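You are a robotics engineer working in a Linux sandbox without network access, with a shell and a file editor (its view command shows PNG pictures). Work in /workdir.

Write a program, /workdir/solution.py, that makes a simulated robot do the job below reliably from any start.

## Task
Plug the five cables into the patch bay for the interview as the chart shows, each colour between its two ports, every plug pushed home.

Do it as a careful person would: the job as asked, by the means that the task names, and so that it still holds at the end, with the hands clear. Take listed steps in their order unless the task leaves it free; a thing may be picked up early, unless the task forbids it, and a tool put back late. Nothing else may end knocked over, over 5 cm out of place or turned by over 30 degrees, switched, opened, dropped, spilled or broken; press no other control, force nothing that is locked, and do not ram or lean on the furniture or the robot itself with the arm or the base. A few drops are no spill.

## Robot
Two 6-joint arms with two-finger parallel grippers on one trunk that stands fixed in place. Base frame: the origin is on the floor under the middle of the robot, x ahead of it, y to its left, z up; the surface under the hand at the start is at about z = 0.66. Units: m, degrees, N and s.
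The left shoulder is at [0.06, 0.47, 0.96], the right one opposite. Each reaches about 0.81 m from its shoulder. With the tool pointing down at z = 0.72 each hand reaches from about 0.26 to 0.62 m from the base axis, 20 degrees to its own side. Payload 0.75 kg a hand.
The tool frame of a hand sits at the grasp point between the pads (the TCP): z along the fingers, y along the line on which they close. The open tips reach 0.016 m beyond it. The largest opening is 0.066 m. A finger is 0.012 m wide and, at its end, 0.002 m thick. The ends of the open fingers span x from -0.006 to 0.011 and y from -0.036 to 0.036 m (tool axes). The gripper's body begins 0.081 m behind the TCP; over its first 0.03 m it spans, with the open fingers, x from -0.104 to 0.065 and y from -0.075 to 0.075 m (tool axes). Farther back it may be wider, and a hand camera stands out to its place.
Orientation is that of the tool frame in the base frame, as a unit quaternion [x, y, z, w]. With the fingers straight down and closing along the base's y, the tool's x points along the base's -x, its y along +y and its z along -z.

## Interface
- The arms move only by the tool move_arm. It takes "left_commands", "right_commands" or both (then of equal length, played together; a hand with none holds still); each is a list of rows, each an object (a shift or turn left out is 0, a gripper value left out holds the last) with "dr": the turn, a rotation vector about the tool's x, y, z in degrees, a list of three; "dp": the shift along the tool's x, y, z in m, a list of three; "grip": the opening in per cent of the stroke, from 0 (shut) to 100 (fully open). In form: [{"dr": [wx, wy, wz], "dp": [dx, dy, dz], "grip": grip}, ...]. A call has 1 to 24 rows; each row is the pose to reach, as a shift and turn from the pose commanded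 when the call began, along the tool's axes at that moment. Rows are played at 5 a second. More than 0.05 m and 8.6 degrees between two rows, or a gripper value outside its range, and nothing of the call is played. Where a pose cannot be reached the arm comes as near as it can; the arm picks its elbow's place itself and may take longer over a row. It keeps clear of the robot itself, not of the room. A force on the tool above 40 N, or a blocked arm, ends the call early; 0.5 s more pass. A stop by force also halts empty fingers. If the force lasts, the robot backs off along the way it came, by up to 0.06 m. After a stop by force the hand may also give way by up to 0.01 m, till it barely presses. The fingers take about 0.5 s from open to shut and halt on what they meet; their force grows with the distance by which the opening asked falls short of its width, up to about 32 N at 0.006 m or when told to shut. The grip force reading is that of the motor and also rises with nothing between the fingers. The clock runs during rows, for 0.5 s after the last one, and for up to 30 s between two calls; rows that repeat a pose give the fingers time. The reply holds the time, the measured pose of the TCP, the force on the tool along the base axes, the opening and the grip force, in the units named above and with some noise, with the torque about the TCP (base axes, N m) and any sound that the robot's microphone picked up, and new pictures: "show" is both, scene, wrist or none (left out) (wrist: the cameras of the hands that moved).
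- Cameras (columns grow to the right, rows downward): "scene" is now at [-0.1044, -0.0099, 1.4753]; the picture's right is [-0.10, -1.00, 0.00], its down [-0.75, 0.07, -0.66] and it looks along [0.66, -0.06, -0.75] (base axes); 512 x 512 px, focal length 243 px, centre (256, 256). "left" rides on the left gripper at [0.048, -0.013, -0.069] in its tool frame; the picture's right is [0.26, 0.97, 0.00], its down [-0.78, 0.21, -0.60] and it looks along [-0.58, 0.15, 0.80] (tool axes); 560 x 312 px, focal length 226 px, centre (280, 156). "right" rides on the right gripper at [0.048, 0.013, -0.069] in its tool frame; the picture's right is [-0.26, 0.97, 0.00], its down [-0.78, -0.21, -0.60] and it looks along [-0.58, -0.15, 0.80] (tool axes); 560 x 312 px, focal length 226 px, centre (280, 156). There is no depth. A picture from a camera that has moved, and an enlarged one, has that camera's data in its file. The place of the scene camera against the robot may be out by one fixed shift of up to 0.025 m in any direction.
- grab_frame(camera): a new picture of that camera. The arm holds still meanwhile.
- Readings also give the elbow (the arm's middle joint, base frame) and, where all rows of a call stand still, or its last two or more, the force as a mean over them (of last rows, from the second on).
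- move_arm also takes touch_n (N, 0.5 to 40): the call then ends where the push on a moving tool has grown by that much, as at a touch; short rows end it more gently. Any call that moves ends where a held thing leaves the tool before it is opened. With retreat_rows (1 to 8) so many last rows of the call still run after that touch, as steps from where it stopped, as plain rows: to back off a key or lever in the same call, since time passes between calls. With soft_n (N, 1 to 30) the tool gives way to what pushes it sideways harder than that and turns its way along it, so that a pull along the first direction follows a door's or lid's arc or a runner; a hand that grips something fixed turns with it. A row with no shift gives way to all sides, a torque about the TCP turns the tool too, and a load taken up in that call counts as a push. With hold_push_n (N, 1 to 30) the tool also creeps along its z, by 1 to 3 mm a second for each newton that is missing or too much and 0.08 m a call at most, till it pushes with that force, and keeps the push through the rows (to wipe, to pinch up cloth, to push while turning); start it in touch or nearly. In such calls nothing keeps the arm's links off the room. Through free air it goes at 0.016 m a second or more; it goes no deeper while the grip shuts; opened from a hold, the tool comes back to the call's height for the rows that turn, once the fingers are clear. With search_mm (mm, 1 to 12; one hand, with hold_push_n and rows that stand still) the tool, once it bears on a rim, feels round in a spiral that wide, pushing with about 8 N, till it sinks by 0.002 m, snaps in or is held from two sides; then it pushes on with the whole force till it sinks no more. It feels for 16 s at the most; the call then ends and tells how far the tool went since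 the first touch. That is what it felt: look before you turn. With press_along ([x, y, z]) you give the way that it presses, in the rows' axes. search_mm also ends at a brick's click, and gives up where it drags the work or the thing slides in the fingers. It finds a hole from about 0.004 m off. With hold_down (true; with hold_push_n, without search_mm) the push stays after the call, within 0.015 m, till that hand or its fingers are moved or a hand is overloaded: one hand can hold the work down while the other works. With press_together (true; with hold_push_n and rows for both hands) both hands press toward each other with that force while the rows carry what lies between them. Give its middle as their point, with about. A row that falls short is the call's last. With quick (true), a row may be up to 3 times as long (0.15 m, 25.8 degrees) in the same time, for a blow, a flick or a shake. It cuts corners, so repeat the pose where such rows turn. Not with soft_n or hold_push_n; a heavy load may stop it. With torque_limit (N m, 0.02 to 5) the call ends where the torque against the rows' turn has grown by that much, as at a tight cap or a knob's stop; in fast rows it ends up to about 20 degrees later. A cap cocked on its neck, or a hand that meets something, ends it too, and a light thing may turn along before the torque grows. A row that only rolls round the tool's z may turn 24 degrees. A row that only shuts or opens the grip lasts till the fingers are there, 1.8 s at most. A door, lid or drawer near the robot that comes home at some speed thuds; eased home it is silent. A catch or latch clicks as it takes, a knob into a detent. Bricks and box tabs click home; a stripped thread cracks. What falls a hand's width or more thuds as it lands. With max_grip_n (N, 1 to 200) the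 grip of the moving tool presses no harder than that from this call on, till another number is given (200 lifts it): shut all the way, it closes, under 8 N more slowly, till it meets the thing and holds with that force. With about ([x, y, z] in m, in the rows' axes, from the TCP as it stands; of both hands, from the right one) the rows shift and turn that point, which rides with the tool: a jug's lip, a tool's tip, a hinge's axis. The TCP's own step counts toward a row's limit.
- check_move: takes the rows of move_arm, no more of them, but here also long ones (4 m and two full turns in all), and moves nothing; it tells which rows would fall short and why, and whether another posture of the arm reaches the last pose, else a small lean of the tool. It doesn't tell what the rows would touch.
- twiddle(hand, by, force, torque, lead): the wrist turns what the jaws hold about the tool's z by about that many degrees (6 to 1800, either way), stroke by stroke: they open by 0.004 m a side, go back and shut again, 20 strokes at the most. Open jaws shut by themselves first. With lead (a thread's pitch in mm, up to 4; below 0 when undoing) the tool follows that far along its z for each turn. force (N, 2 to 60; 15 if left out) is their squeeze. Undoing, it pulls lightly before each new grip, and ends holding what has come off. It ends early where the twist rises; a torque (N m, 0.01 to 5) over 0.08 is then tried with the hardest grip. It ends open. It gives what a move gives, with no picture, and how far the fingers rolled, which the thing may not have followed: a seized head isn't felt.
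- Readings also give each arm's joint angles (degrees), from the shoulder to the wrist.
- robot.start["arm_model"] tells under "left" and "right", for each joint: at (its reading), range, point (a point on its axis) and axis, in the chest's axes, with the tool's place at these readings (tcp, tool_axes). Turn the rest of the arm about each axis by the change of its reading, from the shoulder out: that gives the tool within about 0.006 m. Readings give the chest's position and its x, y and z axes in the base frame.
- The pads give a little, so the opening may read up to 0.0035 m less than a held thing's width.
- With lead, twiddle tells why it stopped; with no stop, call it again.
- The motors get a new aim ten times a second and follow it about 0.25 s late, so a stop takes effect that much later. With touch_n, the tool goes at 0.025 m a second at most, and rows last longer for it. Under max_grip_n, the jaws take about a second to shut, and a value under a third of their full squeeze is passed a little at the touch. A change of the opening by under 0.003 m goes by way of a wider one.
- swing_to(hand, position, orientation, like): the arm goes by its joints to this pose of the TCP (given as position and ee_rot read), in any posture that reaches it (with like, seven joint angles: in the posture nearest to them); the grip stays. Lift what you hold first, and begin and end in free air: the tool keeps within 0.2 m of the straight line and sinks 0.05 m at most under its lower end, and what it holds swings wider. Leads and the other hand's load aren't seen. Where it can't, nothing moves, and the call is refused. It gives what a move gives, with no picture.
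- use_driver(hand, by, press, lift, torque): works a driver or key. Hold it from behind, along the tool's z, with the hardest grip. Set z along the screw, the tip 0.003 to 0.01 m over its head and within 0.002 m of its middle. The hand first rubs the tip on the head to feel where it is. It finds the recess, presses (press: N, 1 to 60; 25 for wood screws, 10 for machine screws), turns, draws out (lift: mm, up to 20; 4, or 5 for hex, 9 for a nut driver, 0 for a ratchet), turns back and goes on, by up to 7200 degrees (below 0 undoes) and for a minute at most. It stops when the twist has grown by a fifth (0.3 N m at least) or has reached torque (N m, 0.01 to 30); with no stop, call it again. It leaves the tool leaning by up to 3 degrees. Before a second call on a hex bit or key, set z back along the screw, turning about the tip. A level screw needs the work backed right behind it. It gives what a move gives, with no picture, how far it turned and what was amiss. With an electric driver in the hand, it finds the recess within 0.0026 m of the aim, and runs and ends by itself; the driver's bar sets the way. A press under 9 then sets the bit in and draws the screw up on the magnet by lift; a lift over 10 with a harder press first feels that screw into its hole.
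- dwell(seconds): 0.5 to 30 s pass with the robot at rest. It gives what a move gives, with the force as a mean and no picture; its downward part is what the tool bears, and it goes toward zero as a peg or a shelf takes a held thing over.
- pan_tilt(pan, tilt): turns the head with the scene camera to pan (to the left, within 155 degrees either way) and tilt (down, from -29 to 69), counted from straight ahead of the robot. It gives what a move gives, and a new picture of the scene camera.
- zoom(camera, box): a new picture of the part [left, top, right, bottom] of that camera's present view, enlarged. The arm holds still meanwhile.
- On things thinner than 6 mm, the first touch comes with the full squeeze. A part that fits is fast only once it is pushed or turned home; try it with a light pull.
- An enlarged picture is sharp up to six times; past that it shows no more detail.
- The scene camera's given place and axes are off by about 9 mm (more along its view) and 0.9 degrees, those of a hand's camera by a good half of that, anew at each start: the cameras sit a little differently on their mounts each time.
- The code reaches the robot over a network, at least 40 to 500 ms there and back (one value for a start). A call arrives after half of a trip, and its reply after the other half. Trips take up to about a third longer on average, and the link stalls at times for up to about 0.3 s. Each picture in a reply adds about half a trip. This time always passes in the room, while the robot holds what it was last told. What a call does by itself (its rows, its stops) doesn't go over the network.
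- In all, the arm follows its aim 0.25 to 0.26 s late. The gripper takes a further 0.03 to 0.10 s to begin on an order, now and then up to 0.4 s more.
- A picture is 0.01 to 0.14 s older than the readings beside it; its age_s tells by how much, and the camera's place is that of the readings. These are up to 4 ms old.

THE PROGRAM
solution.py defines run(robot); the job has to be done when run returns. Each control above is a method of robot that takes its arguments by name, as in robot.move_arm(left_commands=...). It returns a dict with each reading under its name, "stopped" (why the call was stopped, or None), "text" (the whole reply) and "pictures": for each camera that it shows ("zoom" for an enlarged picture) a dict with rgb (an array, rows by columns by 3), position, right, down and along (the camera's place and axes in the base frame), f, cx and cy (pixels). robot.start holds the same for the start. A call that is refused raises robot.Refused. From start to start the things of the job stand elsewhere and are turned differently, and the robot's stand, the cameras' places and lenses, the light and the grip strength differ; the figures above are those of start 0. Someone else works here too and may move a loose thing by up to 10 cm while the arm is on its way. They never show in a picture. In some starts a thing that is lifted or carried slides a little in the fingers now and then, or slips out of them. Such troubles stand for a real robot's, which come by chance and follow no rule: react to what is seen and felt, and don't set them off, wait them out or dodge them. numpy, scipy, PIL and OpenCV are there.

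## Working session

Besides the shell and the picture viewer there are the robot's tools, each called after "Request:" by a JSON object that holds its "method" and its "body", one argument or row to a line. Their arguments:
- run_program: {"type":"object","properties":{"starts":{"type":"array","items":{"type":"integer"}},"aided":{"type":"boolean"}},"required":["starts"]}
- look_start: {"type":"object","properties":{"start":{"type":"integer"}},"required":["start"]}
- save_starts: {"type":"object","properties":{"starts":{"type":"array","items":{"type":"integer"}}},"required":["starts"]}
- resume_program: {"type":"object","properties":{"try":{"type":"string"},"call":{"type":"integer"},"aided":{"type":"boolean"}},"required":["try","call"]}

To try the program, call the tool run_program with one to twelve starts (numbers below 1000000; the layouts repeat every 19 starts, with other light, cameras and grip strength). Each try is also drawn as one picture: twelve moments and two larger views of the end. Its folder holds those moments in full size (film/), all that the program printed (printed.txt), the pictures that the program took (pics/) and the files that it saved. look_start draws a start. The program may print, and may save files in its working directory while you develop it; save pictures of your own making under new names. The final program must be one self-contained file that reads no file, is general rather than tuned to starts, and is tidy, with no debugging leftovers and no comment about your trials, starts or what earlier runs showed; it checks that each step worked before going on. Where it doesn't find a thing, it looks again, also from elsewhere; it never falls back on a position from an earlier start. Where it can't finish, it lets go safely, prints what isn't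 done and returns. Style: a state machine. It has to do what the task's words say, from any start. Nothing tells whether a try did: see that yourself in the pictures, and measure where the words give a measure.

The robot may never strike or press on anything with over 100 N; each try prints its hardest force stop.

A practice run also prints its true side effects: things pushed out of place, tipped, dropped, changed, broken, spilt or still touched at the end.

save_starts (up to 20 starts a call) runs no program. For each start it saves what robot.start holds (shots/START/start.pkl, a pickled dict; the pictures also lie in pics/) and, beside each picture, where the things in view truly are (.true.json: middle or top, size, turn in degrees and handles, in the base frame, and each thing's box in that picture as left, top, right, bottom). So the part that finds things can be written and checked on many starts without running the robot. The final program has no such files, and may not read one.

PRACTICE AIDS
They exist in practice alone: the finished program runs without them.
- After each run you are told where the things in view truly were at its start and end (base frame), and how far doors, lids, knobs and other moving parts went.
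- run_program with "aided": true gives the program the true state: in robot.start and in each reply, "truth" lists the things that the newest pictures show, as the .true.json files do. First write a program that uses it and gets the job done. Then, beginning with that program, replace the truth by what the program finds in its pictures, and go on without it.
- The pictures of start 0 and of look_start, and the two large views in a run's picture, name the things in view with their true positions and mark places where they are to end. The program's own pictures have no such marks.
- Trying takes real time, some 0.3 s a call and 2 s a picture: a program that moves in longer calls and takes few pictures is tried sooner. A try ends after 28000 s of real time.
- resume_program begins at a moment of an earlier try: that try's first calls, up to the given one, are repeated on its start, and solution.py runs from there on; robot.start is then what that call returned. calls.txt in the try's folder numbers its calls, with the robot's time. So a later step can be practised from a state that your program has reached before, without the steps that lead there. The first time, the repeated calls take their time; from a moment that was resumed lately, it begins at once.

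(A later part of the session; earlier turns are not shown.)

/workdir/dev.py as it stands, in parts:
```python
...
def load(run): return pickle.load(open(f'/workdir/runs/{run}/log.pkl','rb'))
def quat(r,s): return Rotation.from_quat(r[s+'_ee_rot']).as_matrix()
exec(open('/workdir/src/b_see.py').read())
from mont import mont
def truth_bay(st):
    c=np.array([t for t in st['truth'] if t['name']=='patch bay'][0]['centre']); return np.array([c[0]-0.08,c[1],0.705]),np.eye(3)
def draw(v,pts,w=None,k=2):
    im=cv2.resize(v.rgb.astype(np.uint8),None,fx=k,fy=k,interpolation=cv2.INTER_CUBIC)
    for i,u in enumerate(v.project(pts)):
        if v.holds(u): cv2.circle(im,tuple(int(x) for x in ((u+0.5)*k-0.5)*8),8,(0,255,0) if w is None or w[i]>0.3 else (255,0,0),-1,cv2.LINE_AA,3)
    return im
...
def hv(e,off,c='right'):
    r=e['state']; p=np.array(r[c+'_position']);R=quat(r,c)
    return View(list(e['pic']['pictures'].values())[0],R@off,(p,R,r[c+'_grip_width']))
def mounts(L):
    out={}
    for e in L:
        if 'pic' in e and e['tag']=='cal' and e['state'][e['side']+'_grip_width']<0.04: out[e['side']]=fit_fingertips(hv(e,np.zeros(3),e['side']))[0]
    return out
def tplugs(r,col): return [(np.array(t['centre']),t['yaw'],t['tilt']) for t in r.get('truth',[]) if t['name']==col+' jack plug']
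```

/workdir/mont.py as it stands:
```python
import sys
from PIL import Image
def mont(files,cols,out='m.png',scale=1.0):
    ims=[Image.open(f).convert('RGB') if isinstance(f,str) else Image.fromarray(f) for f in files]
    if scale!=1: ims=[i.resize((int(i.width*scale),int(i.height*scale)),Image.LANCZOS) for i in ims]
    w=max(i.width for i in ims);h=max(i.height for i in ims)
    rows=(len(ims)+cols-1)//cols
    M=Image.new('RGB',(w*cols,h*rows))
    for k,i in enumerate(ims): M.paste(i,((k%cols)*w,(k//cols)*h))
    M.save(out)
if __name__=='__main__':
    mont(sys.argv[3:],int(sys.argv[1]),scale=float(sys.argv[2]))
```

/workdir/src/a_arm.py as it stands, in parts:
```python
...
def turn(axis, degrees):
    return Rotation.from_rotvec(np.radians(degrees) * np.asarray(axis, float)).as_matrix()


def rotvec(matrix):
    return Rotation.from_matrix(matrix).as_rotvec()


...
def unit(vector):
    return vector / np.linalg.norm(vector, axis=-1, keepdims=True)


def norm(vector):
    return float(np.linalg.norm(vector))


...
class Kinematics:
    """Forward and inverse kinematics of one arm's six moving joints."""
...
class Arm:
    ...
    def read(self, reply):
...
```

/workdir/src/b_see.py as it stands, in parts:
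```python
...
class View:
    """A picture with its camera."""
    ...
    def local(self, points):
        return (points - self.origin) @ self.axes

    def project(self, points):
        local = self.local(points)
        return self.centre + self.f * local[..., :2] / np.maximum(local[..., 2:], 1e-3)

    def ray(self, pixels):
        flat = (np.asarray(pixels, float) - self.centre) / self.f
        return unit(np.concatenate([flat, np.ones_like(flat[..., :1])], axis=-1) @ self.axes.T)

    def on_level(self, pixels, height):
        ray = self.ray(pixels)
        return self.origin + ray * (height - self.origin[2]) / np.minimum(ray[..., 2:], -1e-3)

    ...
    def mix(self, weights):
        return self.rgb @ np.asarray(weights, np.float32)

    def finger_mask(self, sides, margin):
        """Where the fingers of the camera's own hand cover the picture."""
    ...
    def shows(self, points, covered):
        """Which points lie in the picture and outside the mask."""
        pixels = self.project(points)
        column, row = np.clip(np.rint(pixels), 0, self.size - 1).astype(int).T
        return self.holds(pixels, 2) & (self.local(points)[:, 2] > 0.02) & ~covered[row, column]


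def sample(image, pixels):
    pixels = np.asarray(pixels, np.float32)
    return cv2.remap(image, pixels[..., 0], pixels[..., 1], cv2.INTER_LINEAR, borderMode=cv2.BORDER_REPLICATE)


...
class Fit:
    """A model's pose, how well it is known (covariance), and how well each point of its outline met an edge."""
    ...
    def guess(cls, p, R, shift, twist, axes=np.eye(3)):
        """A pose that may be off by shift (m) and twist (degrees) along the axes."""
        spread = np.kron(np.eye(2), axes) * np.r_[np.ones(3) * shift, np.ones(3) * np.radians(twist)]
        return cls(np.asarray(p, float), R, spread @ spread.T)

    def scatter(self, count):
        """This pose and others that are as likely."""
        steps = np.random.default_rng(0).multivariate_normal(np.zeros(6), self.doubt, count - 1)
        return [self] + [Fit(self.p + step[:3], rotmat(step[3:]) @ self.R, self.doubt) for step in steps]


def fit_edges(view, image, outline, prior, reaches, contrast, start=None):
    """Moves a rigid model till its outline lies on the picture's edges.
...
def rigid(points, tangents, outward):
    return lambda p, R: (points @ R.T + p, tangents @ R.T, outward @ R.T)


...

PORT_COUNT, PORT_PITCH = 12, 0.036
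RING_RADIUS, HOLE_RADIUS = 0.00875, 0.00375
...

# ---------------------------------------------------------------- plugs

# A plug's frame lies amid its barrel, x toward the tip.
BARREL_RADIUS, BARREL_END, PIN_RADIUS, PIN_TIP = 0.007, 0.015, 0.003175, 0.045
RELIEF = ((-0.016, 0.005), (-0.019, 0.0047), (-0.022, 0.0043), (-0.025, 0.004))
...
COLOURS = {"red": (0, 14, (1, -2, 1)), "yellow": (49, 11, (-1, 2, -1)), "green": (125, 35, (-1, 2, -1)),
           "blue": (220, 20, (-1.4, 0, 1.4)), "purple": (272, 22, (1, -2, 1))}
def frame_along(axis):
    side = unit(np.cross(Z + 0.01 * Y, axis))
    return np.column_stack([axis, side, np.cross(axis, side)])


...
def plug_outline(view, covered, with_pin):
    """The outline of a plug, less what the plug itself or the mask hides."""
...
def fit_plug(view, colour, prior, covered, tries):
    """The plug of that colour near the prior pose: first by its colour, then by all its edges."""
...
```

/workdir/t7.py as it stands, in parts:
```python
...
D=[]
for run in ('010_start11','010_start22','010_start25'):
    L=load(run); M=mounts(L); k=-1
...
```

View /workdir/m.png

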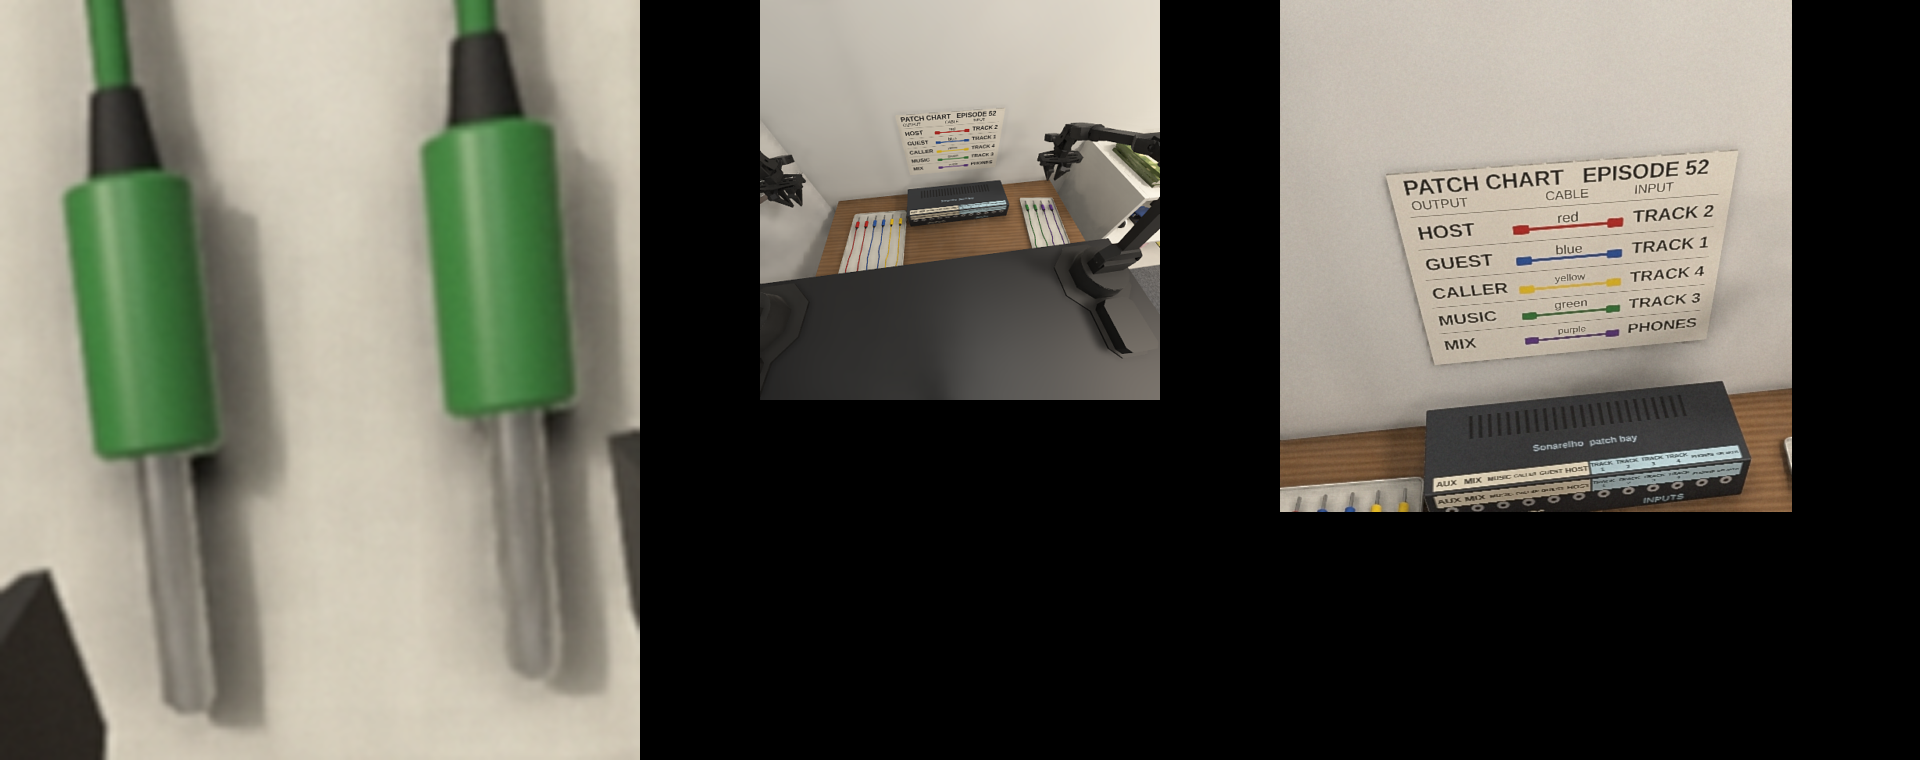

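```bash
cd /workdir; python - <<'EOF'
s=open('src/b_see.py').read()
a=s.index('PORT_COUNT, PORT_PITCH'); b=s.index('# ---------------------------------------------------------------- plugs')
s=s[:a]+'''# The bay's frame lies amid the row of ports, x into the bay, z up.
PORT_COUNT, PORT_PITCH, PORT_HEIGHT = 12, 0.036, 0.045
RING_RADIUS, HOLE_RADIUS = 0.00875, 0.00375
BAY_WIDTH, BAY_DEPTH, BAY_TOP = 0.46, 0.16, 0.043
STRIP_END, STRIP_GAP, STRIP_LOW, STRIP_HIGH = 0.2163, 0.001, 0.0102, 0.038
DESK = 0.66


def port_place(index):
    return Y * PORT_PITCH * ((PORT_COUNT - 1) / 2 - index)


def bay_edges():
    """Points, tangents and dark sides of the rings and the label strips."""
    parts = []

    def straight(a, b, dark, spacing):
        a, b = np.array(a, float), np.array(b, float)
        count = int(norm(b - a) / spacing)
        parts.extend((a + (b - a) * (k + 0.5) / count, unit(b - a), dark) for k in range(count))

    for index in range(PORT_COUNT):
        for radius, count, sign in ((RING_RADIUS, 24, 1), (HOLE_RADIUS, 8, -1)):
            for angle in np.arange(count) * 2 * np.pi / count:
                spoke = np.array([0, np.cos(angle), np.sin(angle)])
                parts.append((port_place(index) + radius * spoke, np.cross(X, spoke), sign * spoke))
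    straight((0, -STRIP_END, STRIP_LOW), (0, STRIP_END, STRIP_LOW), -Z, 0.004)
    straight((0, -STRIP_END, STRIP_HIGH), (0, STRIP_END, STRIP_HIGH), Z, 0.004)
    for side in (-1, 1):
        straight((0, side * STRIP_END, STRIP_LOW), (0, side * STRIP_END, STRIP_HIGH), side * Y, 0.002)
        straight((0, side * STRIP_GAP, STRIP_LOW), (0, side * STRIP_GAP, STRIP_HIGH), -side * Y, 0.002)
    return [np.array(column) for column in zip(*parts)]


BAY_EDGES = bay_edges()


def bay_outline(view, covered):
    def outline(p, R):
        points, tangents, outward = rigid(*BAY_EDGES)(p, R)
        free = view.shows(points, covered)
        return points[free], tangents[free], outward[free]
    return outline


def bay_score(fit):
    return fit.met.sum() - 0.5 * (1 - fit.met).sum()


def fit_bay(view, prior, covered, reaches, start=None):
    return fit_edges(view, np.sqrt(view.rgb.min(2) + 5), bay_outline(view, covered), prior, reaches, 0.8, start)


def search_bay(view, prior, covered, tries, reaches):
    """The bay near the prior pose; the row of ports repeats, so its shifts by whole ports are tried too."""
    image, outline = np.sqrt(view.rgb.min(2) + 5), bay_outline(view, covered)
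    best = max((fit_edges(view, image, outline, prior, reaches, 0.8, start) for start in prior.scatter(tries)),
               key=lambda fit: fit.met.sum())
    shifted = []
    for ports in range(-4, 5):
        start = Fit(best.p + ports * PORT_PITCH * best.R[:, 1], best.R, prior.doubt)
        shifted.append(fit_edges(view, image, outline, start, reaches[-3:], 0.8))
    best, second = sorted(shifted, key=bay_score, reverse=True)[:2]
    best.margin = bay_score(best) - bay_score(second)
    return best


def spot_bay(view):
    """Rough poses of the bay on the desk: where a bright strip lies over a dark band, between dark ends."""
    along = np.linspace(-0.2, 0.2, 15)
    bright = [(0, y, z) for y in along for z in (0.015, 0.033)]
    dark = [(x, y, z) for y in along for x, z in ((0, -0.015), (0.075, BAY_TOP), (0.145, BAY_TOP))]
    ends = [(x, side * 0.222, BAY_TOP) for side in (-1, 1) for x in (0.04, 0.07, 0.1, 0.13, 0.15)]
    image = np.sqrt(cv2.GaussianBlur(view.rgb.max(2), (0, 0), 1.5))
    places = np.stack(np.meshgrid(np.arange(0.30, 0.66, 0.004), np.arange(-0.3, 0.3, 0.008), DESK + PORT_HEIGHT), -1)
    places, found = places.reshape(-1, 3), []
    for yaw in np.arange(-24, 25, 2):
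        R = turn(Z, yaw)
        level = lambda points: sample(image, view.project(places[:, None] + np.array(points) @ R.T)).mean(1)
        score = 2 * level(bright) - 1.5 * level(dark) - 0.5 * level(ends)
        found.append((score.max(), places[score.argmax()], R))
    return max(found, key=lambda entry: entry[0])[1:]


'''+s[b:]
s=s.replace("BARREL_RADIUS, BARREL_END, PIN_RADIUS, PIN_TIP = 0.007, 0.015, 0.003175, 0.045","BARREL_RADIUS, BARREL_END, PIN_RADIUS, PIN_TIP = 0.0069, 0.0141, 0.003, 0.0445")
open('src/b_see.py','w').write(s)
EOF
cat > t8.py <<'EOF'
from dev import *
import time
ims=[]
for run in ['011_start%d'%s for s in(1,3,7,9,14,18)]+['012_start4','012_start12']:
    L=load(run); tb=truth_bay(L[0]['start'])
    pic=lambda tag:list([e for e in L if e.get('tag')==tag][0]['pic']['pictures'].values())[0]
    v=View(pic('scene')); t=time.time(); p,R=spot_bay(v); t1=time.time()-t
    z=View(pic('bay')); cov=np.zeros(z.rgb.shape[:2],bool)
    f=search_bay(z,Fit.guess(p,R,(0.008,0.015,0.001),(1,1,2)),cov,20,(8,6,4,3,2,1.5))
    print(run,tb[0],((p-tb[0])*1000).round(),np.degrees(rotvec(R))[2].round(),((f.p-tb[0])*1000).round(),np.degrees(rotvec(f.R)).round(1),int(f.met.sum()),len(f.met),int(f.margin),'%.1f %.1f'%(t1,time.time()-t),end=' ')
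    hsv=cv2.cvtColor(v.rgb/255,cv2.COLOR_RGB2HSV); wood=(hsv[...,0]>15)&(hsv[...,0]<40)&(hsv[...,1]>0.35)
    wood=cv2.morphologyEx(wood.astype(np.uint8),cv2.MORPH_OPEN,np.ones((3,3)))
    l,n=ndimage.label(wood); big=np.argmax(np.bincount(l.ravel())[1:])+1
    P=v.on_level(np.argwhere(l==big)[:,::-1],0.66)-(f.p-tb[0]); print('desk',np.percentile(P[:,0],99.5).round(3),np.percentile(P[:,1],[0.2,99.8]).round(3))
    ims.append(draw(z,bay_outline(z,cov)(f.p,f.R)[0],None)[300:800])
mont(ims[:4],2,scale=0.8)
EOF
python t8.py
```

```text
011_start1 [ 0.485 -0.11   0.705] [ 3. 34.  0.] 0.0 [-3. 34.  6.] [ 0.5 -0.2  0.4] 600 652 123 0.7 0.9 desk 0.692 [-0.644  0.493]
011_start3 [ 0.485 -0.11   0.705] [  7. -30.   0.] 0.0 [ -4. -28.  11.] [-1.7 -0.2 -1.1] 508 601 46 0.7 0.9 desk 0.701 [-0.664  0.493]
011_start7 [ 0.435 -0.11   0.705] [ 21. -14.   0.] 0.0 [14. -9.  3.] [-0.9 -0.3 -1.4] 601 652 130 0.7 0.9 desk 0.632 [-0.654  0.145]
011_start9 [ 0.435 -0.06   0.705] [ 5. 40.  0.] 0.0 [13. 37. -9.] [ 1.  -1.   0.5] 594 652 94 0.6 0.8 desk 0.628 [-0.583  0.2  ]
011_start14 [ 0.485 -0.11   0.705] [11. -6.  0.] 0.0 [ 19.  -9. -10.] [ 1.5 -0.1  1.3] 556 652 88 0.6 0.8 desk 0.675 [-0.633  0.475]
011_start18 [ 0.435 -0.11   0.705] [37. 18.  0.] 0.0 [24. 13. 12.] [-1.3 -0.5 -0.7] 557 652 90 0.7 0.9 desk 0.488 [-0.417  0.153]
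012_start4 [ 0.485 -0.11   0.705] [3. 2. 0.] 0.0 [-7.  2.  7.] [-3.3  0.4 -2.9] 468 652 54 0.7 0.9 desk 0.54 [-0.385  0.192]
012_start12 [ 0.435 -0.11   0.705] [-7. 26.  0.] 0.0 [-6. 23. -5.] [-0.1  0.4 -0.2] 592 652 113 0.7 0.9 desk 0.63 [-0.644  0.14 ]
```

```bash
cd /workdir; cat > t9.py <<'EOF'
from dev import *
import time
L=load('012_start12'); tb=truth_bay(L[0]['start']); M=mounts(L); print(M)
ims=[]; rays=[]
for e in L:
    if e.get('tag')=='raised':
        v=hv(e,M[e['side']],e['side']); cov=v.finger_mask((-1,1),0.001); t=time.time()
        f=search_bay(v,Fit.guess(tb[0]+[0.01,0.03,0],np.eye(3),(0.015,0.015,0.012),3),cov,80,(16,12,10,8,6,4,3,2))
        print(((f.p-tb[0])*1000).round(1),np.degrees(rotvec(f.R)).round(1),int(f.met.sum()),len(f.met),int(f.margin),'%.1f'%(time.time()-t),np.degrees(np.sqrt(np.diag(f.doubt)[3:])).round(2))
        ims.append(draw(v,bay_outline(v,cov)(f.p,f.R)[0],None,k=1))
        if len(ims)==4: rays.append(((v.origin-f.p)@f.R,v.ray([65/1.5,(1213-936)/1.5])@f.R))
z=View(list([e for e in L if e.get('tag')=='chart'][0]['pic']['pictures'].values())[0]); cov=np.zeros(z.rgb.shape[:2],bool)
f=search_bay(z,Fit.guess(tb[0]+[-0.006,0.023,-0.005],np.eye(3),0.003,0.3),cov,10,(6,4,3,2,1.5))
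rays.append(((z.origin-f.p)@f.R,z.ray([1612-1280,333])@f.R))
A=sum(np.eye(3)-np.outer(d,d) for o,d in rays); b=sum((np.eye(3)-np.outer(d,d))@o for o,d in rays); P=np.linalg.solve(A,b); print(P,[norm(np.cross(P-o,d)) for o,d in rays])
EOF
python t9.py
```

```text
{'left': array([-0.0046,  0.0037,  0.0119]), 'right': array([-0.0005, -0.0072,  0.0069])}
[4.3 1.8 1.8] [-0.6 -0.1  0. ] 271 328 71 0.7 [0.07 0.45 0.11]
[4.3 2.4 2.2] [-0.5 -0.4  0.1] 134 163 22 0.5 [0.08 1.19 0.17]
[4.3 2.5 2. ] [-0.5 -0.4 -0.1] 68 82 0 0.4 [0.1  1.73 0.34]
[-4.8 -5.6  5.3] [-0.5 -0.1 -1.2] 232 290 16 0.7 [0.09 0.41 0.2 ]
[-6.1 -5.5  4.6] [-0.6 -1.  -1.5] 130 155 1 0.5 [0.06 1.14 0.21]
[ 0.2071 -0.061   0.1174] [0.000494226571765126, 0.0004942265717650847]
```

```bash
cd /workdir; cat >> src/b_see.py <<'EOF'


def colour_mask(view, colour):
    hue, saturation, value = cv2.split(cv2.cvtColor(cv2.GaussianBlur(view.rgb, (0, 0), 0.7), cv2.COLOR_RGB2HSV))
    middle, stray, _ = COLOURS[colour]
    least = 0.45 if colour in ("red", "yellow") else 0.25
    return (np.abs((hue - middle + 180) % 360 - 180) < stray) & (saturation > least) & (value > 30)


def point_to_tip(view, colour, fit):
    """Turns the fit round if its tip lies at the end with the black sleeve and the cable."""
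    mask, light = colour_mask(view, colour).astype(np.float32), np.log(view.rgb.max(2) + 10)

    def rear_signs(axis):
        def patch(image, stations, radius):
            offsets = [k * radius * fit.R[:, 1] for k in (-1, 0, 1)]
            return sample(image, view.project(fit.p + np.array(stations)[:, None, None] * axis + offsets))
        sleeve = patch(light, (0.018, 0.02, 0.022, 0.024), 0.0012).mean(1).min()
        return 1.5 * patch(mask, (0.029, 0.033, 0.037, 0.041), 0.0025).max(1).mean() - sleeve

    fit.sureness = rear_signs(-fit.R[:, 0]) - rear_signs(fit.R[:, 0])
    if fit.sureness < 0:
        fit.R, fit.sureness = frame_along(-fit.R[:, 0]), -fit.sureness
    return fit


def spot_plugs(view, colour, covered):
    """The plugs of that colour that lie on the desk or a tray."""
    level = DESK + 0.011
    pixels = np.stack(np.meshgrid(np.arange(view.size[0]), np.arange(view.size[1])), -1)
    places = view.on_level(pixels, level)
    scale = view.f / np.maximum(view.local(places)[..., 2], 0.03)
    on_desk = (np.abs(places[..., 0] - 0.42) < 0.3) & (np.abs(places[..., 1]) < 0.72)
    thickness = ndimage.distance_transform_edt(colour_mask(view, colour) & on_desk & ~covered) / scale
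    labels, count = ndimage.label((thickness > 0.0042) & (thickness * scale > 1.9))
    image, outline, found = view.mix(COLOURS[colour][2]), plug_outline(view, covered, False), []
    for row, column in ndimage.center_of_mass(thickness ** 4, labels, range(1, count + 1)):
        reaches = np.maximum(2.0, scale[int(row), int(column)] * np.array([6, 4, 3, 2, 1.5, 1]) / 1000)
        centre = view.on_level([column, row], level)
        priors = [Fit.guess(centre, turn(Z, yaw), (0.008, 0.008, 0.006), (1, 5, 20), turn(Z, yaw)) for yaw in range(0, 180, 20)]
        fit = max((fit_edges(view, image, outline, prior, reaches, 12) for prior in priors), key=lambda fit: fit.met.sum())
        if fit.met.sum() > 30 and all(norm(fit.p - other.p) > 0.012 for other in found):
            found.append(point_to_tip(view, colour, fit))
    return found
EOF
cat > t10.py <<'EOF'
from dev import *
import time
def report(v,cov,truth,name):
    out=[];t=time.time()
    for col in COLOURS:
        for f in spot_plugs(v,col,cov):
            tp=tplugs(truth,col)
            if not tp: out.append(col[0]+'?'); continue
            c,yaw,_=min(tp,key=lambda t:norm((t[0]-f.p)*[1,1,0])); yw=np.degrees(np.arctan2(f.R[1,0],f.R[0,0]))
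            out.append('%s%d/%d/%.1f'%(col[0],f.met.sum(),(yw-((yaw+180)%180-90)+180)%360-180,f.sureness))
    print(name,' '.join(out),'%.1fs'%(time.time()-t))
for run in ['011_start%d'%s for s in(1,3,7,9,14,18)]+['012_start4','012_start12']:
    L=load(run); M=mounts(L)
    for e in L:
        if e.get('tag') in('left','right'):
            v=View(list(e['pic']['pictures'].values())[0]); report(v,np.zeros(v.rgb.shape[:2],bool),e['pic'],run[4:]+e['tag'])
L=load('010_start25'); M=mounts(L)
for e in L:
    if e.get('tag') in('high','hover') and 'pic' in e:
        v=hv(e,M[e['side']],e['side']); report(v,v.finger_mask((-1,1),0.001),e['pic'],e['tag'])
EOF
python t10.py
```

```text
start1left r76/-2/2.5 r79/-2/2.5 y78/-1/2.6 y75/0/2.5 b80/0/2.5 b79/-1/2.5 0.6s
start1right g75/1/2.2 g74/0/2.2 p76/1/2.0 p75/0/2.3 0.5s
start3left r79/-1/2.5 r76/-1/2.5 y76/0/2.6 y77/0/2.6 b82/0/2.6 b83/-1/2.5 0.6s
start3right g75/0/2.5 g76/2/2.6 p71/1/2.4 p76/1/2.5 0.4s
start7left r76/0/2.4 r76/0/2.4 y68/0/2.4 y66/0/2.4 b79/0/2.5 b74/0/2.4 0.5s
start7right g72/-1/1.9 g74/-1/1.9 p71/-1/2.1 p68/-2/2.5 0.4s
start9left r82/0/2.5 r80/0/2.6 y73/0/2.4 y77/0/2.7 b82/0/2.5 b83/0/2.5 0.6s
start9right g78/0/2.5 g77/0/2.4 p83/0/2.4 p82/0/2.4 0.4s
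start14left r79/0/2.4 r80/0/2.5 y71/0/2.5 y70/0/2.5 b82/0/2.5 b81/0/2.4 0.5s
start14right g78/0/2.4 g71/0/2.4 p77/0/2.4 p74/0/2.3 0.4s
start18left r77/-1/2.5 r78/-1/2.5 y71/0/2.6 y75/0/2.5 b79/-1/2.5 b81/-1/2.5 0.6s
start18right g83/0/2.2 g77/0/2.3 p78/-1/2.3 p78/0/2.0 0.4s
start4left r75/0/2.7 r74/-1/2.6 y76/0/3.3 y74/0/2.7 b76/0/2.6 b74/0/2.5 0.6s
start4right g77/0/2.5 g74/0/2.5 p75/2/2.5 p77/1/2.4 0.4s
start12left r78/-1/2.4 r79/-1/2.4 y68/0/2.3 y70/0/2.4 b82/0/2.4 b82/0/2.4 0.6s
start12right g75/0/2.5 g75/0/2.4 p78/0/2.4 p76/0/2.2 0.5s
high g76/-1/1.0 g77/-1/2.5 p78/-1/2.6 p79/-1/2.6 0.3s
hover g80/0/2.5 g81/0/2.5 p78/-1/2.6 p79/-3/2.6 0.3s
high p57/-1/0.8 0.2s
hover g68/0/1.0 p80/-1/2.7 p80/-1/2.6 0.3s
high r78/-7/2.5 r80/-9/2.7 y70/-6/2.8 y81/-6/2.6 b83/-6/2.6 b83/-7/2.6 0.4s
hover r79/-6/2.7 r80/-9/2.6 y80/-6/3.1 y82/-6/2.8 b82/-7/2.8 b83/-8/2.8 0.4s
high r82/-6/2.6 r82/-7/2.6 b37/-9/1.0 b76/-6/1.2 0.3s
hover r83/-5/2.6 r82/-4/2.7 y46/-6/1.0 b83/-6/1.1 b84/-5/2.6 0.4s
```

```bash
cd /workdir; cat > t11.py <<'EOF'
import dev
from dev import *
A=[];B=[]
for run in ('010_start11','010_start22','010_start25'):
    L=load(run); M=mounts(L); k=-1; bay=None
    for i,e in enumerate(L):
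        if e.get('tag')=='high': k+=1; col=['green','purple','yellow','blue'][k]
        if 'pic' not in e or e['tag']=='cal': continue
        v=hv(e,M[e['side']],e['side']); p,R,w=v.hand
        if e['tag']=='hoverz':
            cov=v.finger_mask((1,-1),0.0005); fs=spot_plugs(v,col,cov)
            if len(fs)==2: A.append((v,col,cov,fs,norm(np.subtract(*[t[0] for t in tplugs(e['pic'],col)]))))
        if not 0.009<w<0.016 or 'patch bay' not in [t['name'] for t in e['pic']['truth']]: continue
        cov=v.finger_mask((-1,1),0.001); tb=truth_bay(e['pic'])
        if e['tag']=='raised': bay=search_bay(v,Fit.guess(tb[0],np.eye(3),0.01,3),cov,60,(16,12,10,8,6,4,3,2))
        if e['tag']=='pre':
            pr=Fit.guess(bay.p,bay.R,0.004,1); bay=max((fit_bay(v,pr,cov,(12,8,6,4,3,2,1.5),s) for s in pr.scatter(10)),key=lambda f:f.met.sum())
            z=hv(L[i+1],M[e['side']],e['side']); lean=np.radians([30,38,34,34][k])
            c,yaw,tilt=min(tplugs(e['pic'],col),key=lambda t:norm(t[0]-p))
            B.append((z,col,z.finger_mask((1,),0.0003),Fit.guess(p+R@[0,0,0.011],frame_along(R@[-np.cos(lean),0,np.sin(lean)]),(0.005,0.001,0.004),(2,7,2),R),bay,c-tb[0],(yaw+180)%180-90,tilt-90))
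for par in ((6.9,14.1,3.0,44.5),(7.0,14.3,3.1,45),(7.2,14.6,3.15,46),(7.0,15,3.1,47)):
    dev.BARREL_RADIUS,dev.BARREL_END,dev.PIN_RADIUS,dev.PIN_TIP=np.array(par)/1000; print(par)
    out=[]
    for v,col,cov,fs,d in A:
        g=[fit_plug(v,col,Fit.guess(f.p,f.R,0.006,8),cov,3) for f in fs]; out.append(round(norm(g[0].p-g[1].p)/0.04,3))
    print(' scale',np.array(out))
    for z,col,cov,pr,bay,c,yaw,tilt in B:
        f=fit_plug(z,col,pr,cov,12); ax=bay.R.T@f.R[:,0]; cc=bay.R.T@(f.p-bay.p); R=z.hand[1]
        print('  mid err',((cc+0.01*ax-c)*1000).round(1),'ang',np.degrees(ax[1:]).round(1),(yaw,tilt),'hand',(R.T@(f.p-z.hand[0])*1000).round(1),f.met.mean().round(2),int(bay.met.sum()))
EOF
python t11.py
```

```text
(6.9, 14.1, 3.0, 44.5)
 scale [0.928 0.927 0.932 0.92  0.922 0.933 0.922 0.926 0.942 0.954]
  mid err [-5.5  0.8  3.4] ang [-1.2 -3.8] (0.0, 0) hand [2.4 0.9 4.3] 0.81 59
  mid err [-6.6  1.3  3.8] ang [-1.4 -3.3] (0.0, 0) hand [2.1 1.1 5.9] 0.8 92
  mid err [-6.1  1.2  3. ] ang [-1.2 -3.1] (0.0, 0) hand [2.  1.  5.5] 0.85 95
  mid err [-4.3  0.4  2.9] ang [-0.6 -2.4] (0.0, 0) hand [0.1 0.7 7.4] 0.77 55
  mid err [ -6.1 -34.8   3.5] ang [-0.3 -2.5] (0.0, 0) hand [ 7.4  1.2 12.9] 0.81 122
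  mid err [-5.   0.9  2.7] ang [-0.8 -2.4] (0.0, 0) hand [-1.1  0.5  7.9] 0.56 57
(7.0, 14.3, 3.1, 45)
 scale [0.942 0.941 0.948 0.935 0.935 0.947 0.935 0.94  0.956 0.966]
  mid err [-4.4  0.5  2.7] ang [-1.1 -3.8] (0.0, 0) hand [1.7 0.7 5.5] 0.79 59
  mid err [-5.3  1.   3.2] ang [-1.4 -3.4] (0.0, 0) hand [1.4 0.8 7.1] 0.81 92
  mid err [-4.8  1.   2.4] ang [-1.1 -3.1] (0.0, 0) hand [1.3 0.8 6.7] 0.84 95
  mid err [-3.3  0.3  2.1] ang [-0.5 -2.4] (0.0, 0) hand [-0.5  0.5  8.6] 0.76 55
  mid err [ -4.9 -35.    2.9] ang [-0.3 -2.5] (0.0, 0) hand [ 6.9  1.  14.1] 0.81 122
  mid err [-3.9  0.8  2.1] ang [-0.8 -2.5] (0.0, 0) hand [-1.7  0.4  9. ] 0.55 57
(7.2, 14.6, 3.15, 46)
 scale [0.967 0.967 0.972 0.961 0.961 0.973 0.961 0.965 0.981 0.992]
  mid err [-2.2  0.   1.2] ang [-1.  -3.6] (0.0, 0) hand [0.4 0.2 7.8] 0.81 59
  mid err [-3.   0.7  2.1] ang [-1.3 -3.3] (0.0, 0) hand [0.2 0.4 9.4] 0.82 92
  mid err [-2.4  0.5  1.3] ang [-1.1 -3. ] (0.0, 0) hand [0.  0.3 9.1] 0.85 95
  mid err [-1.3 -0.1  0.6] ang [-0.5 -2.3] (0.0, 0) hand [-1.7  0.1 10.7] 0.77 55
  mid err [ -2.6 -35.3   1.7] ang [-0.2 -2.3] (0.0, 0) hand [ 5.9  0.6 16.5] 0.82 122
  mid err [-1.8  0.7  1. ] ang [-0.8 -2.3] (0.0, 0) hand [-2.8  0.3 11.1] 0.57 57
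(7.0, 15, 3.1, 47)
 scale [0.937 0.935 0.94  0.934 0.976 0.942 0.938 0.94  0.935 0.976]
  mid err [-3.8  0.3  2.1] ang [-1.6 -5.1] (0.0, 0) hand [1.3 0.5 6.1] 0.73 59
  mid err [-4.6  0.8  2.8] ang [-1.9 -4.1] (0.0, 0) hand [1.  0.6 7.8] 0.8 92
  mid err [-4.1  0.6  2. ] ang [-1.8 -3.9] (0.0, 0) hand [0.9 0.6 7.4] 0.83 95
  mid err [-2.2 -0.   1.2] ang [-0.6 -3. ] (0.0, 0) hand [-1.1  0.1  9.7] 0.65 55
  mid err [ -4.3 -35.    2.7] ang [-0.5 -3.2] (0.0, 0) hand [ 6.5  1.  14.5] 0.73 122
  mid err [-2.9  0.7  1.6] ang [-0.8 -3.1] (0.0, 0) hand [-2.3  0.4  9.9] 0.53 57
```

```bash
cd /workdir; python - <<'EOF'
s=open('t11.py').read()
a=s.index('for par in')
s=s[:a]+'''
print([np.degrees(rotvec(b[4].R)).round(1) for b in B])
for end in (14.0,14.5,15.0,15.5):
  for tip in (44,45,46,47,48):
    dev.BARREL_RADIUS,dev.BARREL_END,dev.PIN_RADIUS,dev.PIN_TIP=np.array((7.4,end,3.15,tip))/1000
    out=[];ms=[];tl=[]
    for v,col,cov,fs,d in A:
        g=[fit_plug(v,col,Fit.guess(f.p,f.R,0.01,8),cov,2) for f in fs]; out.append(norm(g[0].p-g[1].p)/0.04); ms+=[x.met.mean() for x in g]; tl+=[np.degrees(x.R[2,0]) for x in g]
    o=[]
    for z,col,cov,pr,bay,c,yaw,tilt in B:
        f=fit_plug(z,col,pr,cov,8); ax=bay.R.T@f.R[:,0]; cc=bay.R.T@(f.p-bay.p); R=z.hand[1]
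        e=(cc+0.045*ax-c-0.035*X)*1000; e[1]=(e[1]+18)%36-18
        o.append(np.r_[e,np.degrees(ax[1:]),(R.T@(f.p-z.hand[0]))[1]*1000,f.met.mean()])
    print(end,tip,'scale %.3f met %.3f tilt %.1f'%(np.median(out),np.mean(ms),np.mean(tl)),'tip err,ang,y,met',np.mean(o,0).round(2))
'''
open('t12.py','w').write(s)
EOF
python t12.py
```

```text
[array([ 0.5, -1.4,  2.3]), array([-0.3, -2.2,  1.8]), array([-0.3, -2.1,  1.8]), array([-2.8, -1.4,  4.2]), array([-1.6, -0.6,  5. ]), array([-1. , -0.7, -2.2])]
14.0 44 scale 0.988 met 0.823 tilt -1.1 tip err,ang,y,met [-0.87  0.14 -0.04 -0.22 -1.16  0.04  0.83]
14.0 45 scale 0.986 met 0.813 tilt -0.9 tip err,ang,y,met [-1.01  0.1  -0.18 -0.31 -1.47  0.08  0.82]
14.0 46 scale 0.989 met 0.792 tilt -0.8 tip err,ang,y,met [-1.15  0.08 -0.31 -0.4  -1.77  0.12  0.81]
14.0 47 scale 0.988 met 0.772 tilt -0.4 tip err,ang,y,met [-0.7   0.2   0.15 -0.1  -0.73  0.    0.78]
14.0 48 scale 0.988 met 0.765 tilt -0.4 tip err,ang,y,met [-0.63  0.22  0.27 -0.06 -0.48 -0.02  0.78]
14.5 44 scale 0.995 met 0.819 tilt -1.4 tip err,ang,y,met [-0.19 -0.13 -0.62 -0.41 -1.46 -0.1   0.78]
14.5 45 scale 0.992 met 0.826 tilt -2.0 tip err,ang,y,met [-0.3  -0.18 -0.8  -0.5  -1.77 -0.07  0.8 ]
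14.5 46 scale 0.990 met 0.821 tilt -2.6 tip err,ang,y,met [-0.42 -0.2  -0.95 -0.56 -2.07 -0.05  0.81]
14.5 47 scale 0.989 met 0.820 tilt -2.8 tip err,ang,y,met [-0.52 -0.24 -1.09 -0.64 -2.34 -0.02  0.81]
14.5 48 scale 0.987 met 0.810 tilt -2.8 tip err,ang,y,met [-0.68 -0.25 -1.19 -0.7  -2.62  0.02  0.79]
15.0 44 scale 0.991 met 0.783 tilt -3.9 tip err,ang,y,met [ 0.31 -0.46 -1.43 -0.74 -2.27 -0.17  0.74]
15.0 45 scale 0.992 met 0.803 tilt -3.7 tip err,ang,y,met [ 0.39 -0.42 -1.38 -0.63 -2.04 -0.22  0.75]
15.0 46 scale 0.995 met 0.808 tilt -3.1 tip err,ang,y,met [ 0.26 -0.45 -1.49 -0.71 -2.32 -0.18  0.75]
15.0 47 scale 0.995 met 0.812 tilt -3.4 tip err,ang,y,met [ 0.12 -0.5  -1.66 -0.82 -2.66 -0.15  0.78]
15.0 48 scale 0.992 met 0.812 tilt -4.0 tip err,ang,y,met [ 0.05 -0.53 -1.8  -0.88 -2.89 -0.13  0.8 ]
15.5 44 scale 0.991 met 0.766 tilt -5.5 tip err,ang,y,met [ 0.53 -0.93 -2.64 -1.27 -3.68 -0.23  0.71]
15.5 45 scale 0.991 met 0.767 tilt -5.5 tip err,ang,y,met [ 0.55 -0.94 -2.63 -1.27 -3.66 -0.24  0.72]
15.5 46 scale 0.991 met 0.765 tilt -5.5 tip err,ang,y,met [ 0.74 -0.8  -2.3  -1.08 -3.16 -0.24  0.73]
15.5 47 scale 0.992 met 0.776 tilt -5.3 tip err,ang,y,met [ 0.67 -0.8  -2.39 -1.1  -3.33 -0.23  0.74]
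15.5 48 scale 0.990 met 0.785 tilt -5.0 tip err,ang,y,met [ 0.7  -0.75 -2.3  -1.   -3.11 -0.26  0.75]
```

```bash
cd /workdir; cat > t4.py <<'EOF'
from dev import *
L=load('010_start25')
e=L[65]; print(e['pic'].keys()); print({k:v for k,v in e['pic']['pictures']['zoom'].items() if k!='rgb'}); print({k:v for k,v in e['state'].items() if k.startswith('right') or k in('t','stopped')})
print(L[64]['pic'].keys())
st=L[0]['start']; v=View(st['pictures']['right']); R0=quat(st,'right'); o=R0.T@(v.origin-st['right_position']); A=R0.T@v.axes
for i in (9,10,64,65,97,98):
    e=L[i]; v=View(list(e['pic']['pictures'].values())[0]); R=v.axes@A.T; print(((v.origin-R@o-e['state']['right_position'])*1000).round(2),np.degrees(rotvec(R@quat(e['state'],'right').T)).round(2))
print(np.degrees(Kinematics(st,'right').limits).round().tolist())
for e in L:
    r=e.get('r')
    if r and r.get('heard'): print(r['heard'],'|',r['text'][:200].replace('\n',' / ')); break
EOF
python t4.py
```

```text
dict_keys(['stopped', 'text', '2.60 times; it has an f, cx and cy of its own', 'truth', 'pictures'])
{'position': array([ 0.312 , -0.1408,  0.7523]), 'right': array([0.2619, 0.9562, 0.1308]), 'down': array([ 0.3272, -0.2155,  0.9201]), 'along': array([ 0.9079, -0.1982, -0.3693]), 'f': 588.1, 'cx': 281.3, 'cy': 223.6, 'age_s': 0.092}
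{'stopped': None, 't': 99.2, 'right_position': [0.3882, -0.1568, 0.7187], 'right_ee_rot': [0.022, 0.96, -0.01, 0.278], 'right_ft_force': [-1.4, -2.1, 1.8], 'right_torque': [-0.08, -0.09, -0.01], 'right_grip_width': 0.0128, 'right_gripper_force': 22.5, 'right_joint angles': [55.2, 40.7, 0.0, 109.7, -68.9, 29.2, 119.5], 'right_elbow': [0.197, -0.2721, 1.1488], "right joints allow a turn about the tool's z of": [50.0, -290.0]}
dict_keys(['stopped', 'text', 'taken', 'truth', 'pictures'])
[ 0.24  0.49 -0.21] [ 0.1  -0.06 -0.09]
[ 0.46  0.49 -0.18] [ 0.1  -0.08 -0.09]
[ 0.39  0.21 -0.17] [0.04 0.04 0.08]
[ 0.49  0.32 -0.17] [0.07 0.04 0.08]
[ 0.6   0.3  -0.17] [-0.03  0.05  0.04]
[ 0.7   0.4  -0.05] [-0.02  0.04  0.03]
[[-175.0, 175.0], [-104.0, 70.0], [2.0, 178.0], [-175.0, 175.0], [-105.0, 126.0], [-175.0, 175.0]]
snap | t: 122.4 / left_position: [0.4992, 0.3602, 0.978] / left_ee_rot: [-0.002, 0.889, -0.004, 0.459] / left_ft_force: [0.2, -0.4, 1.1] / left_torque: [0.0, 0.01, -0.02] / left_grip_width: 0.0281 / left_gripper_force: 
```

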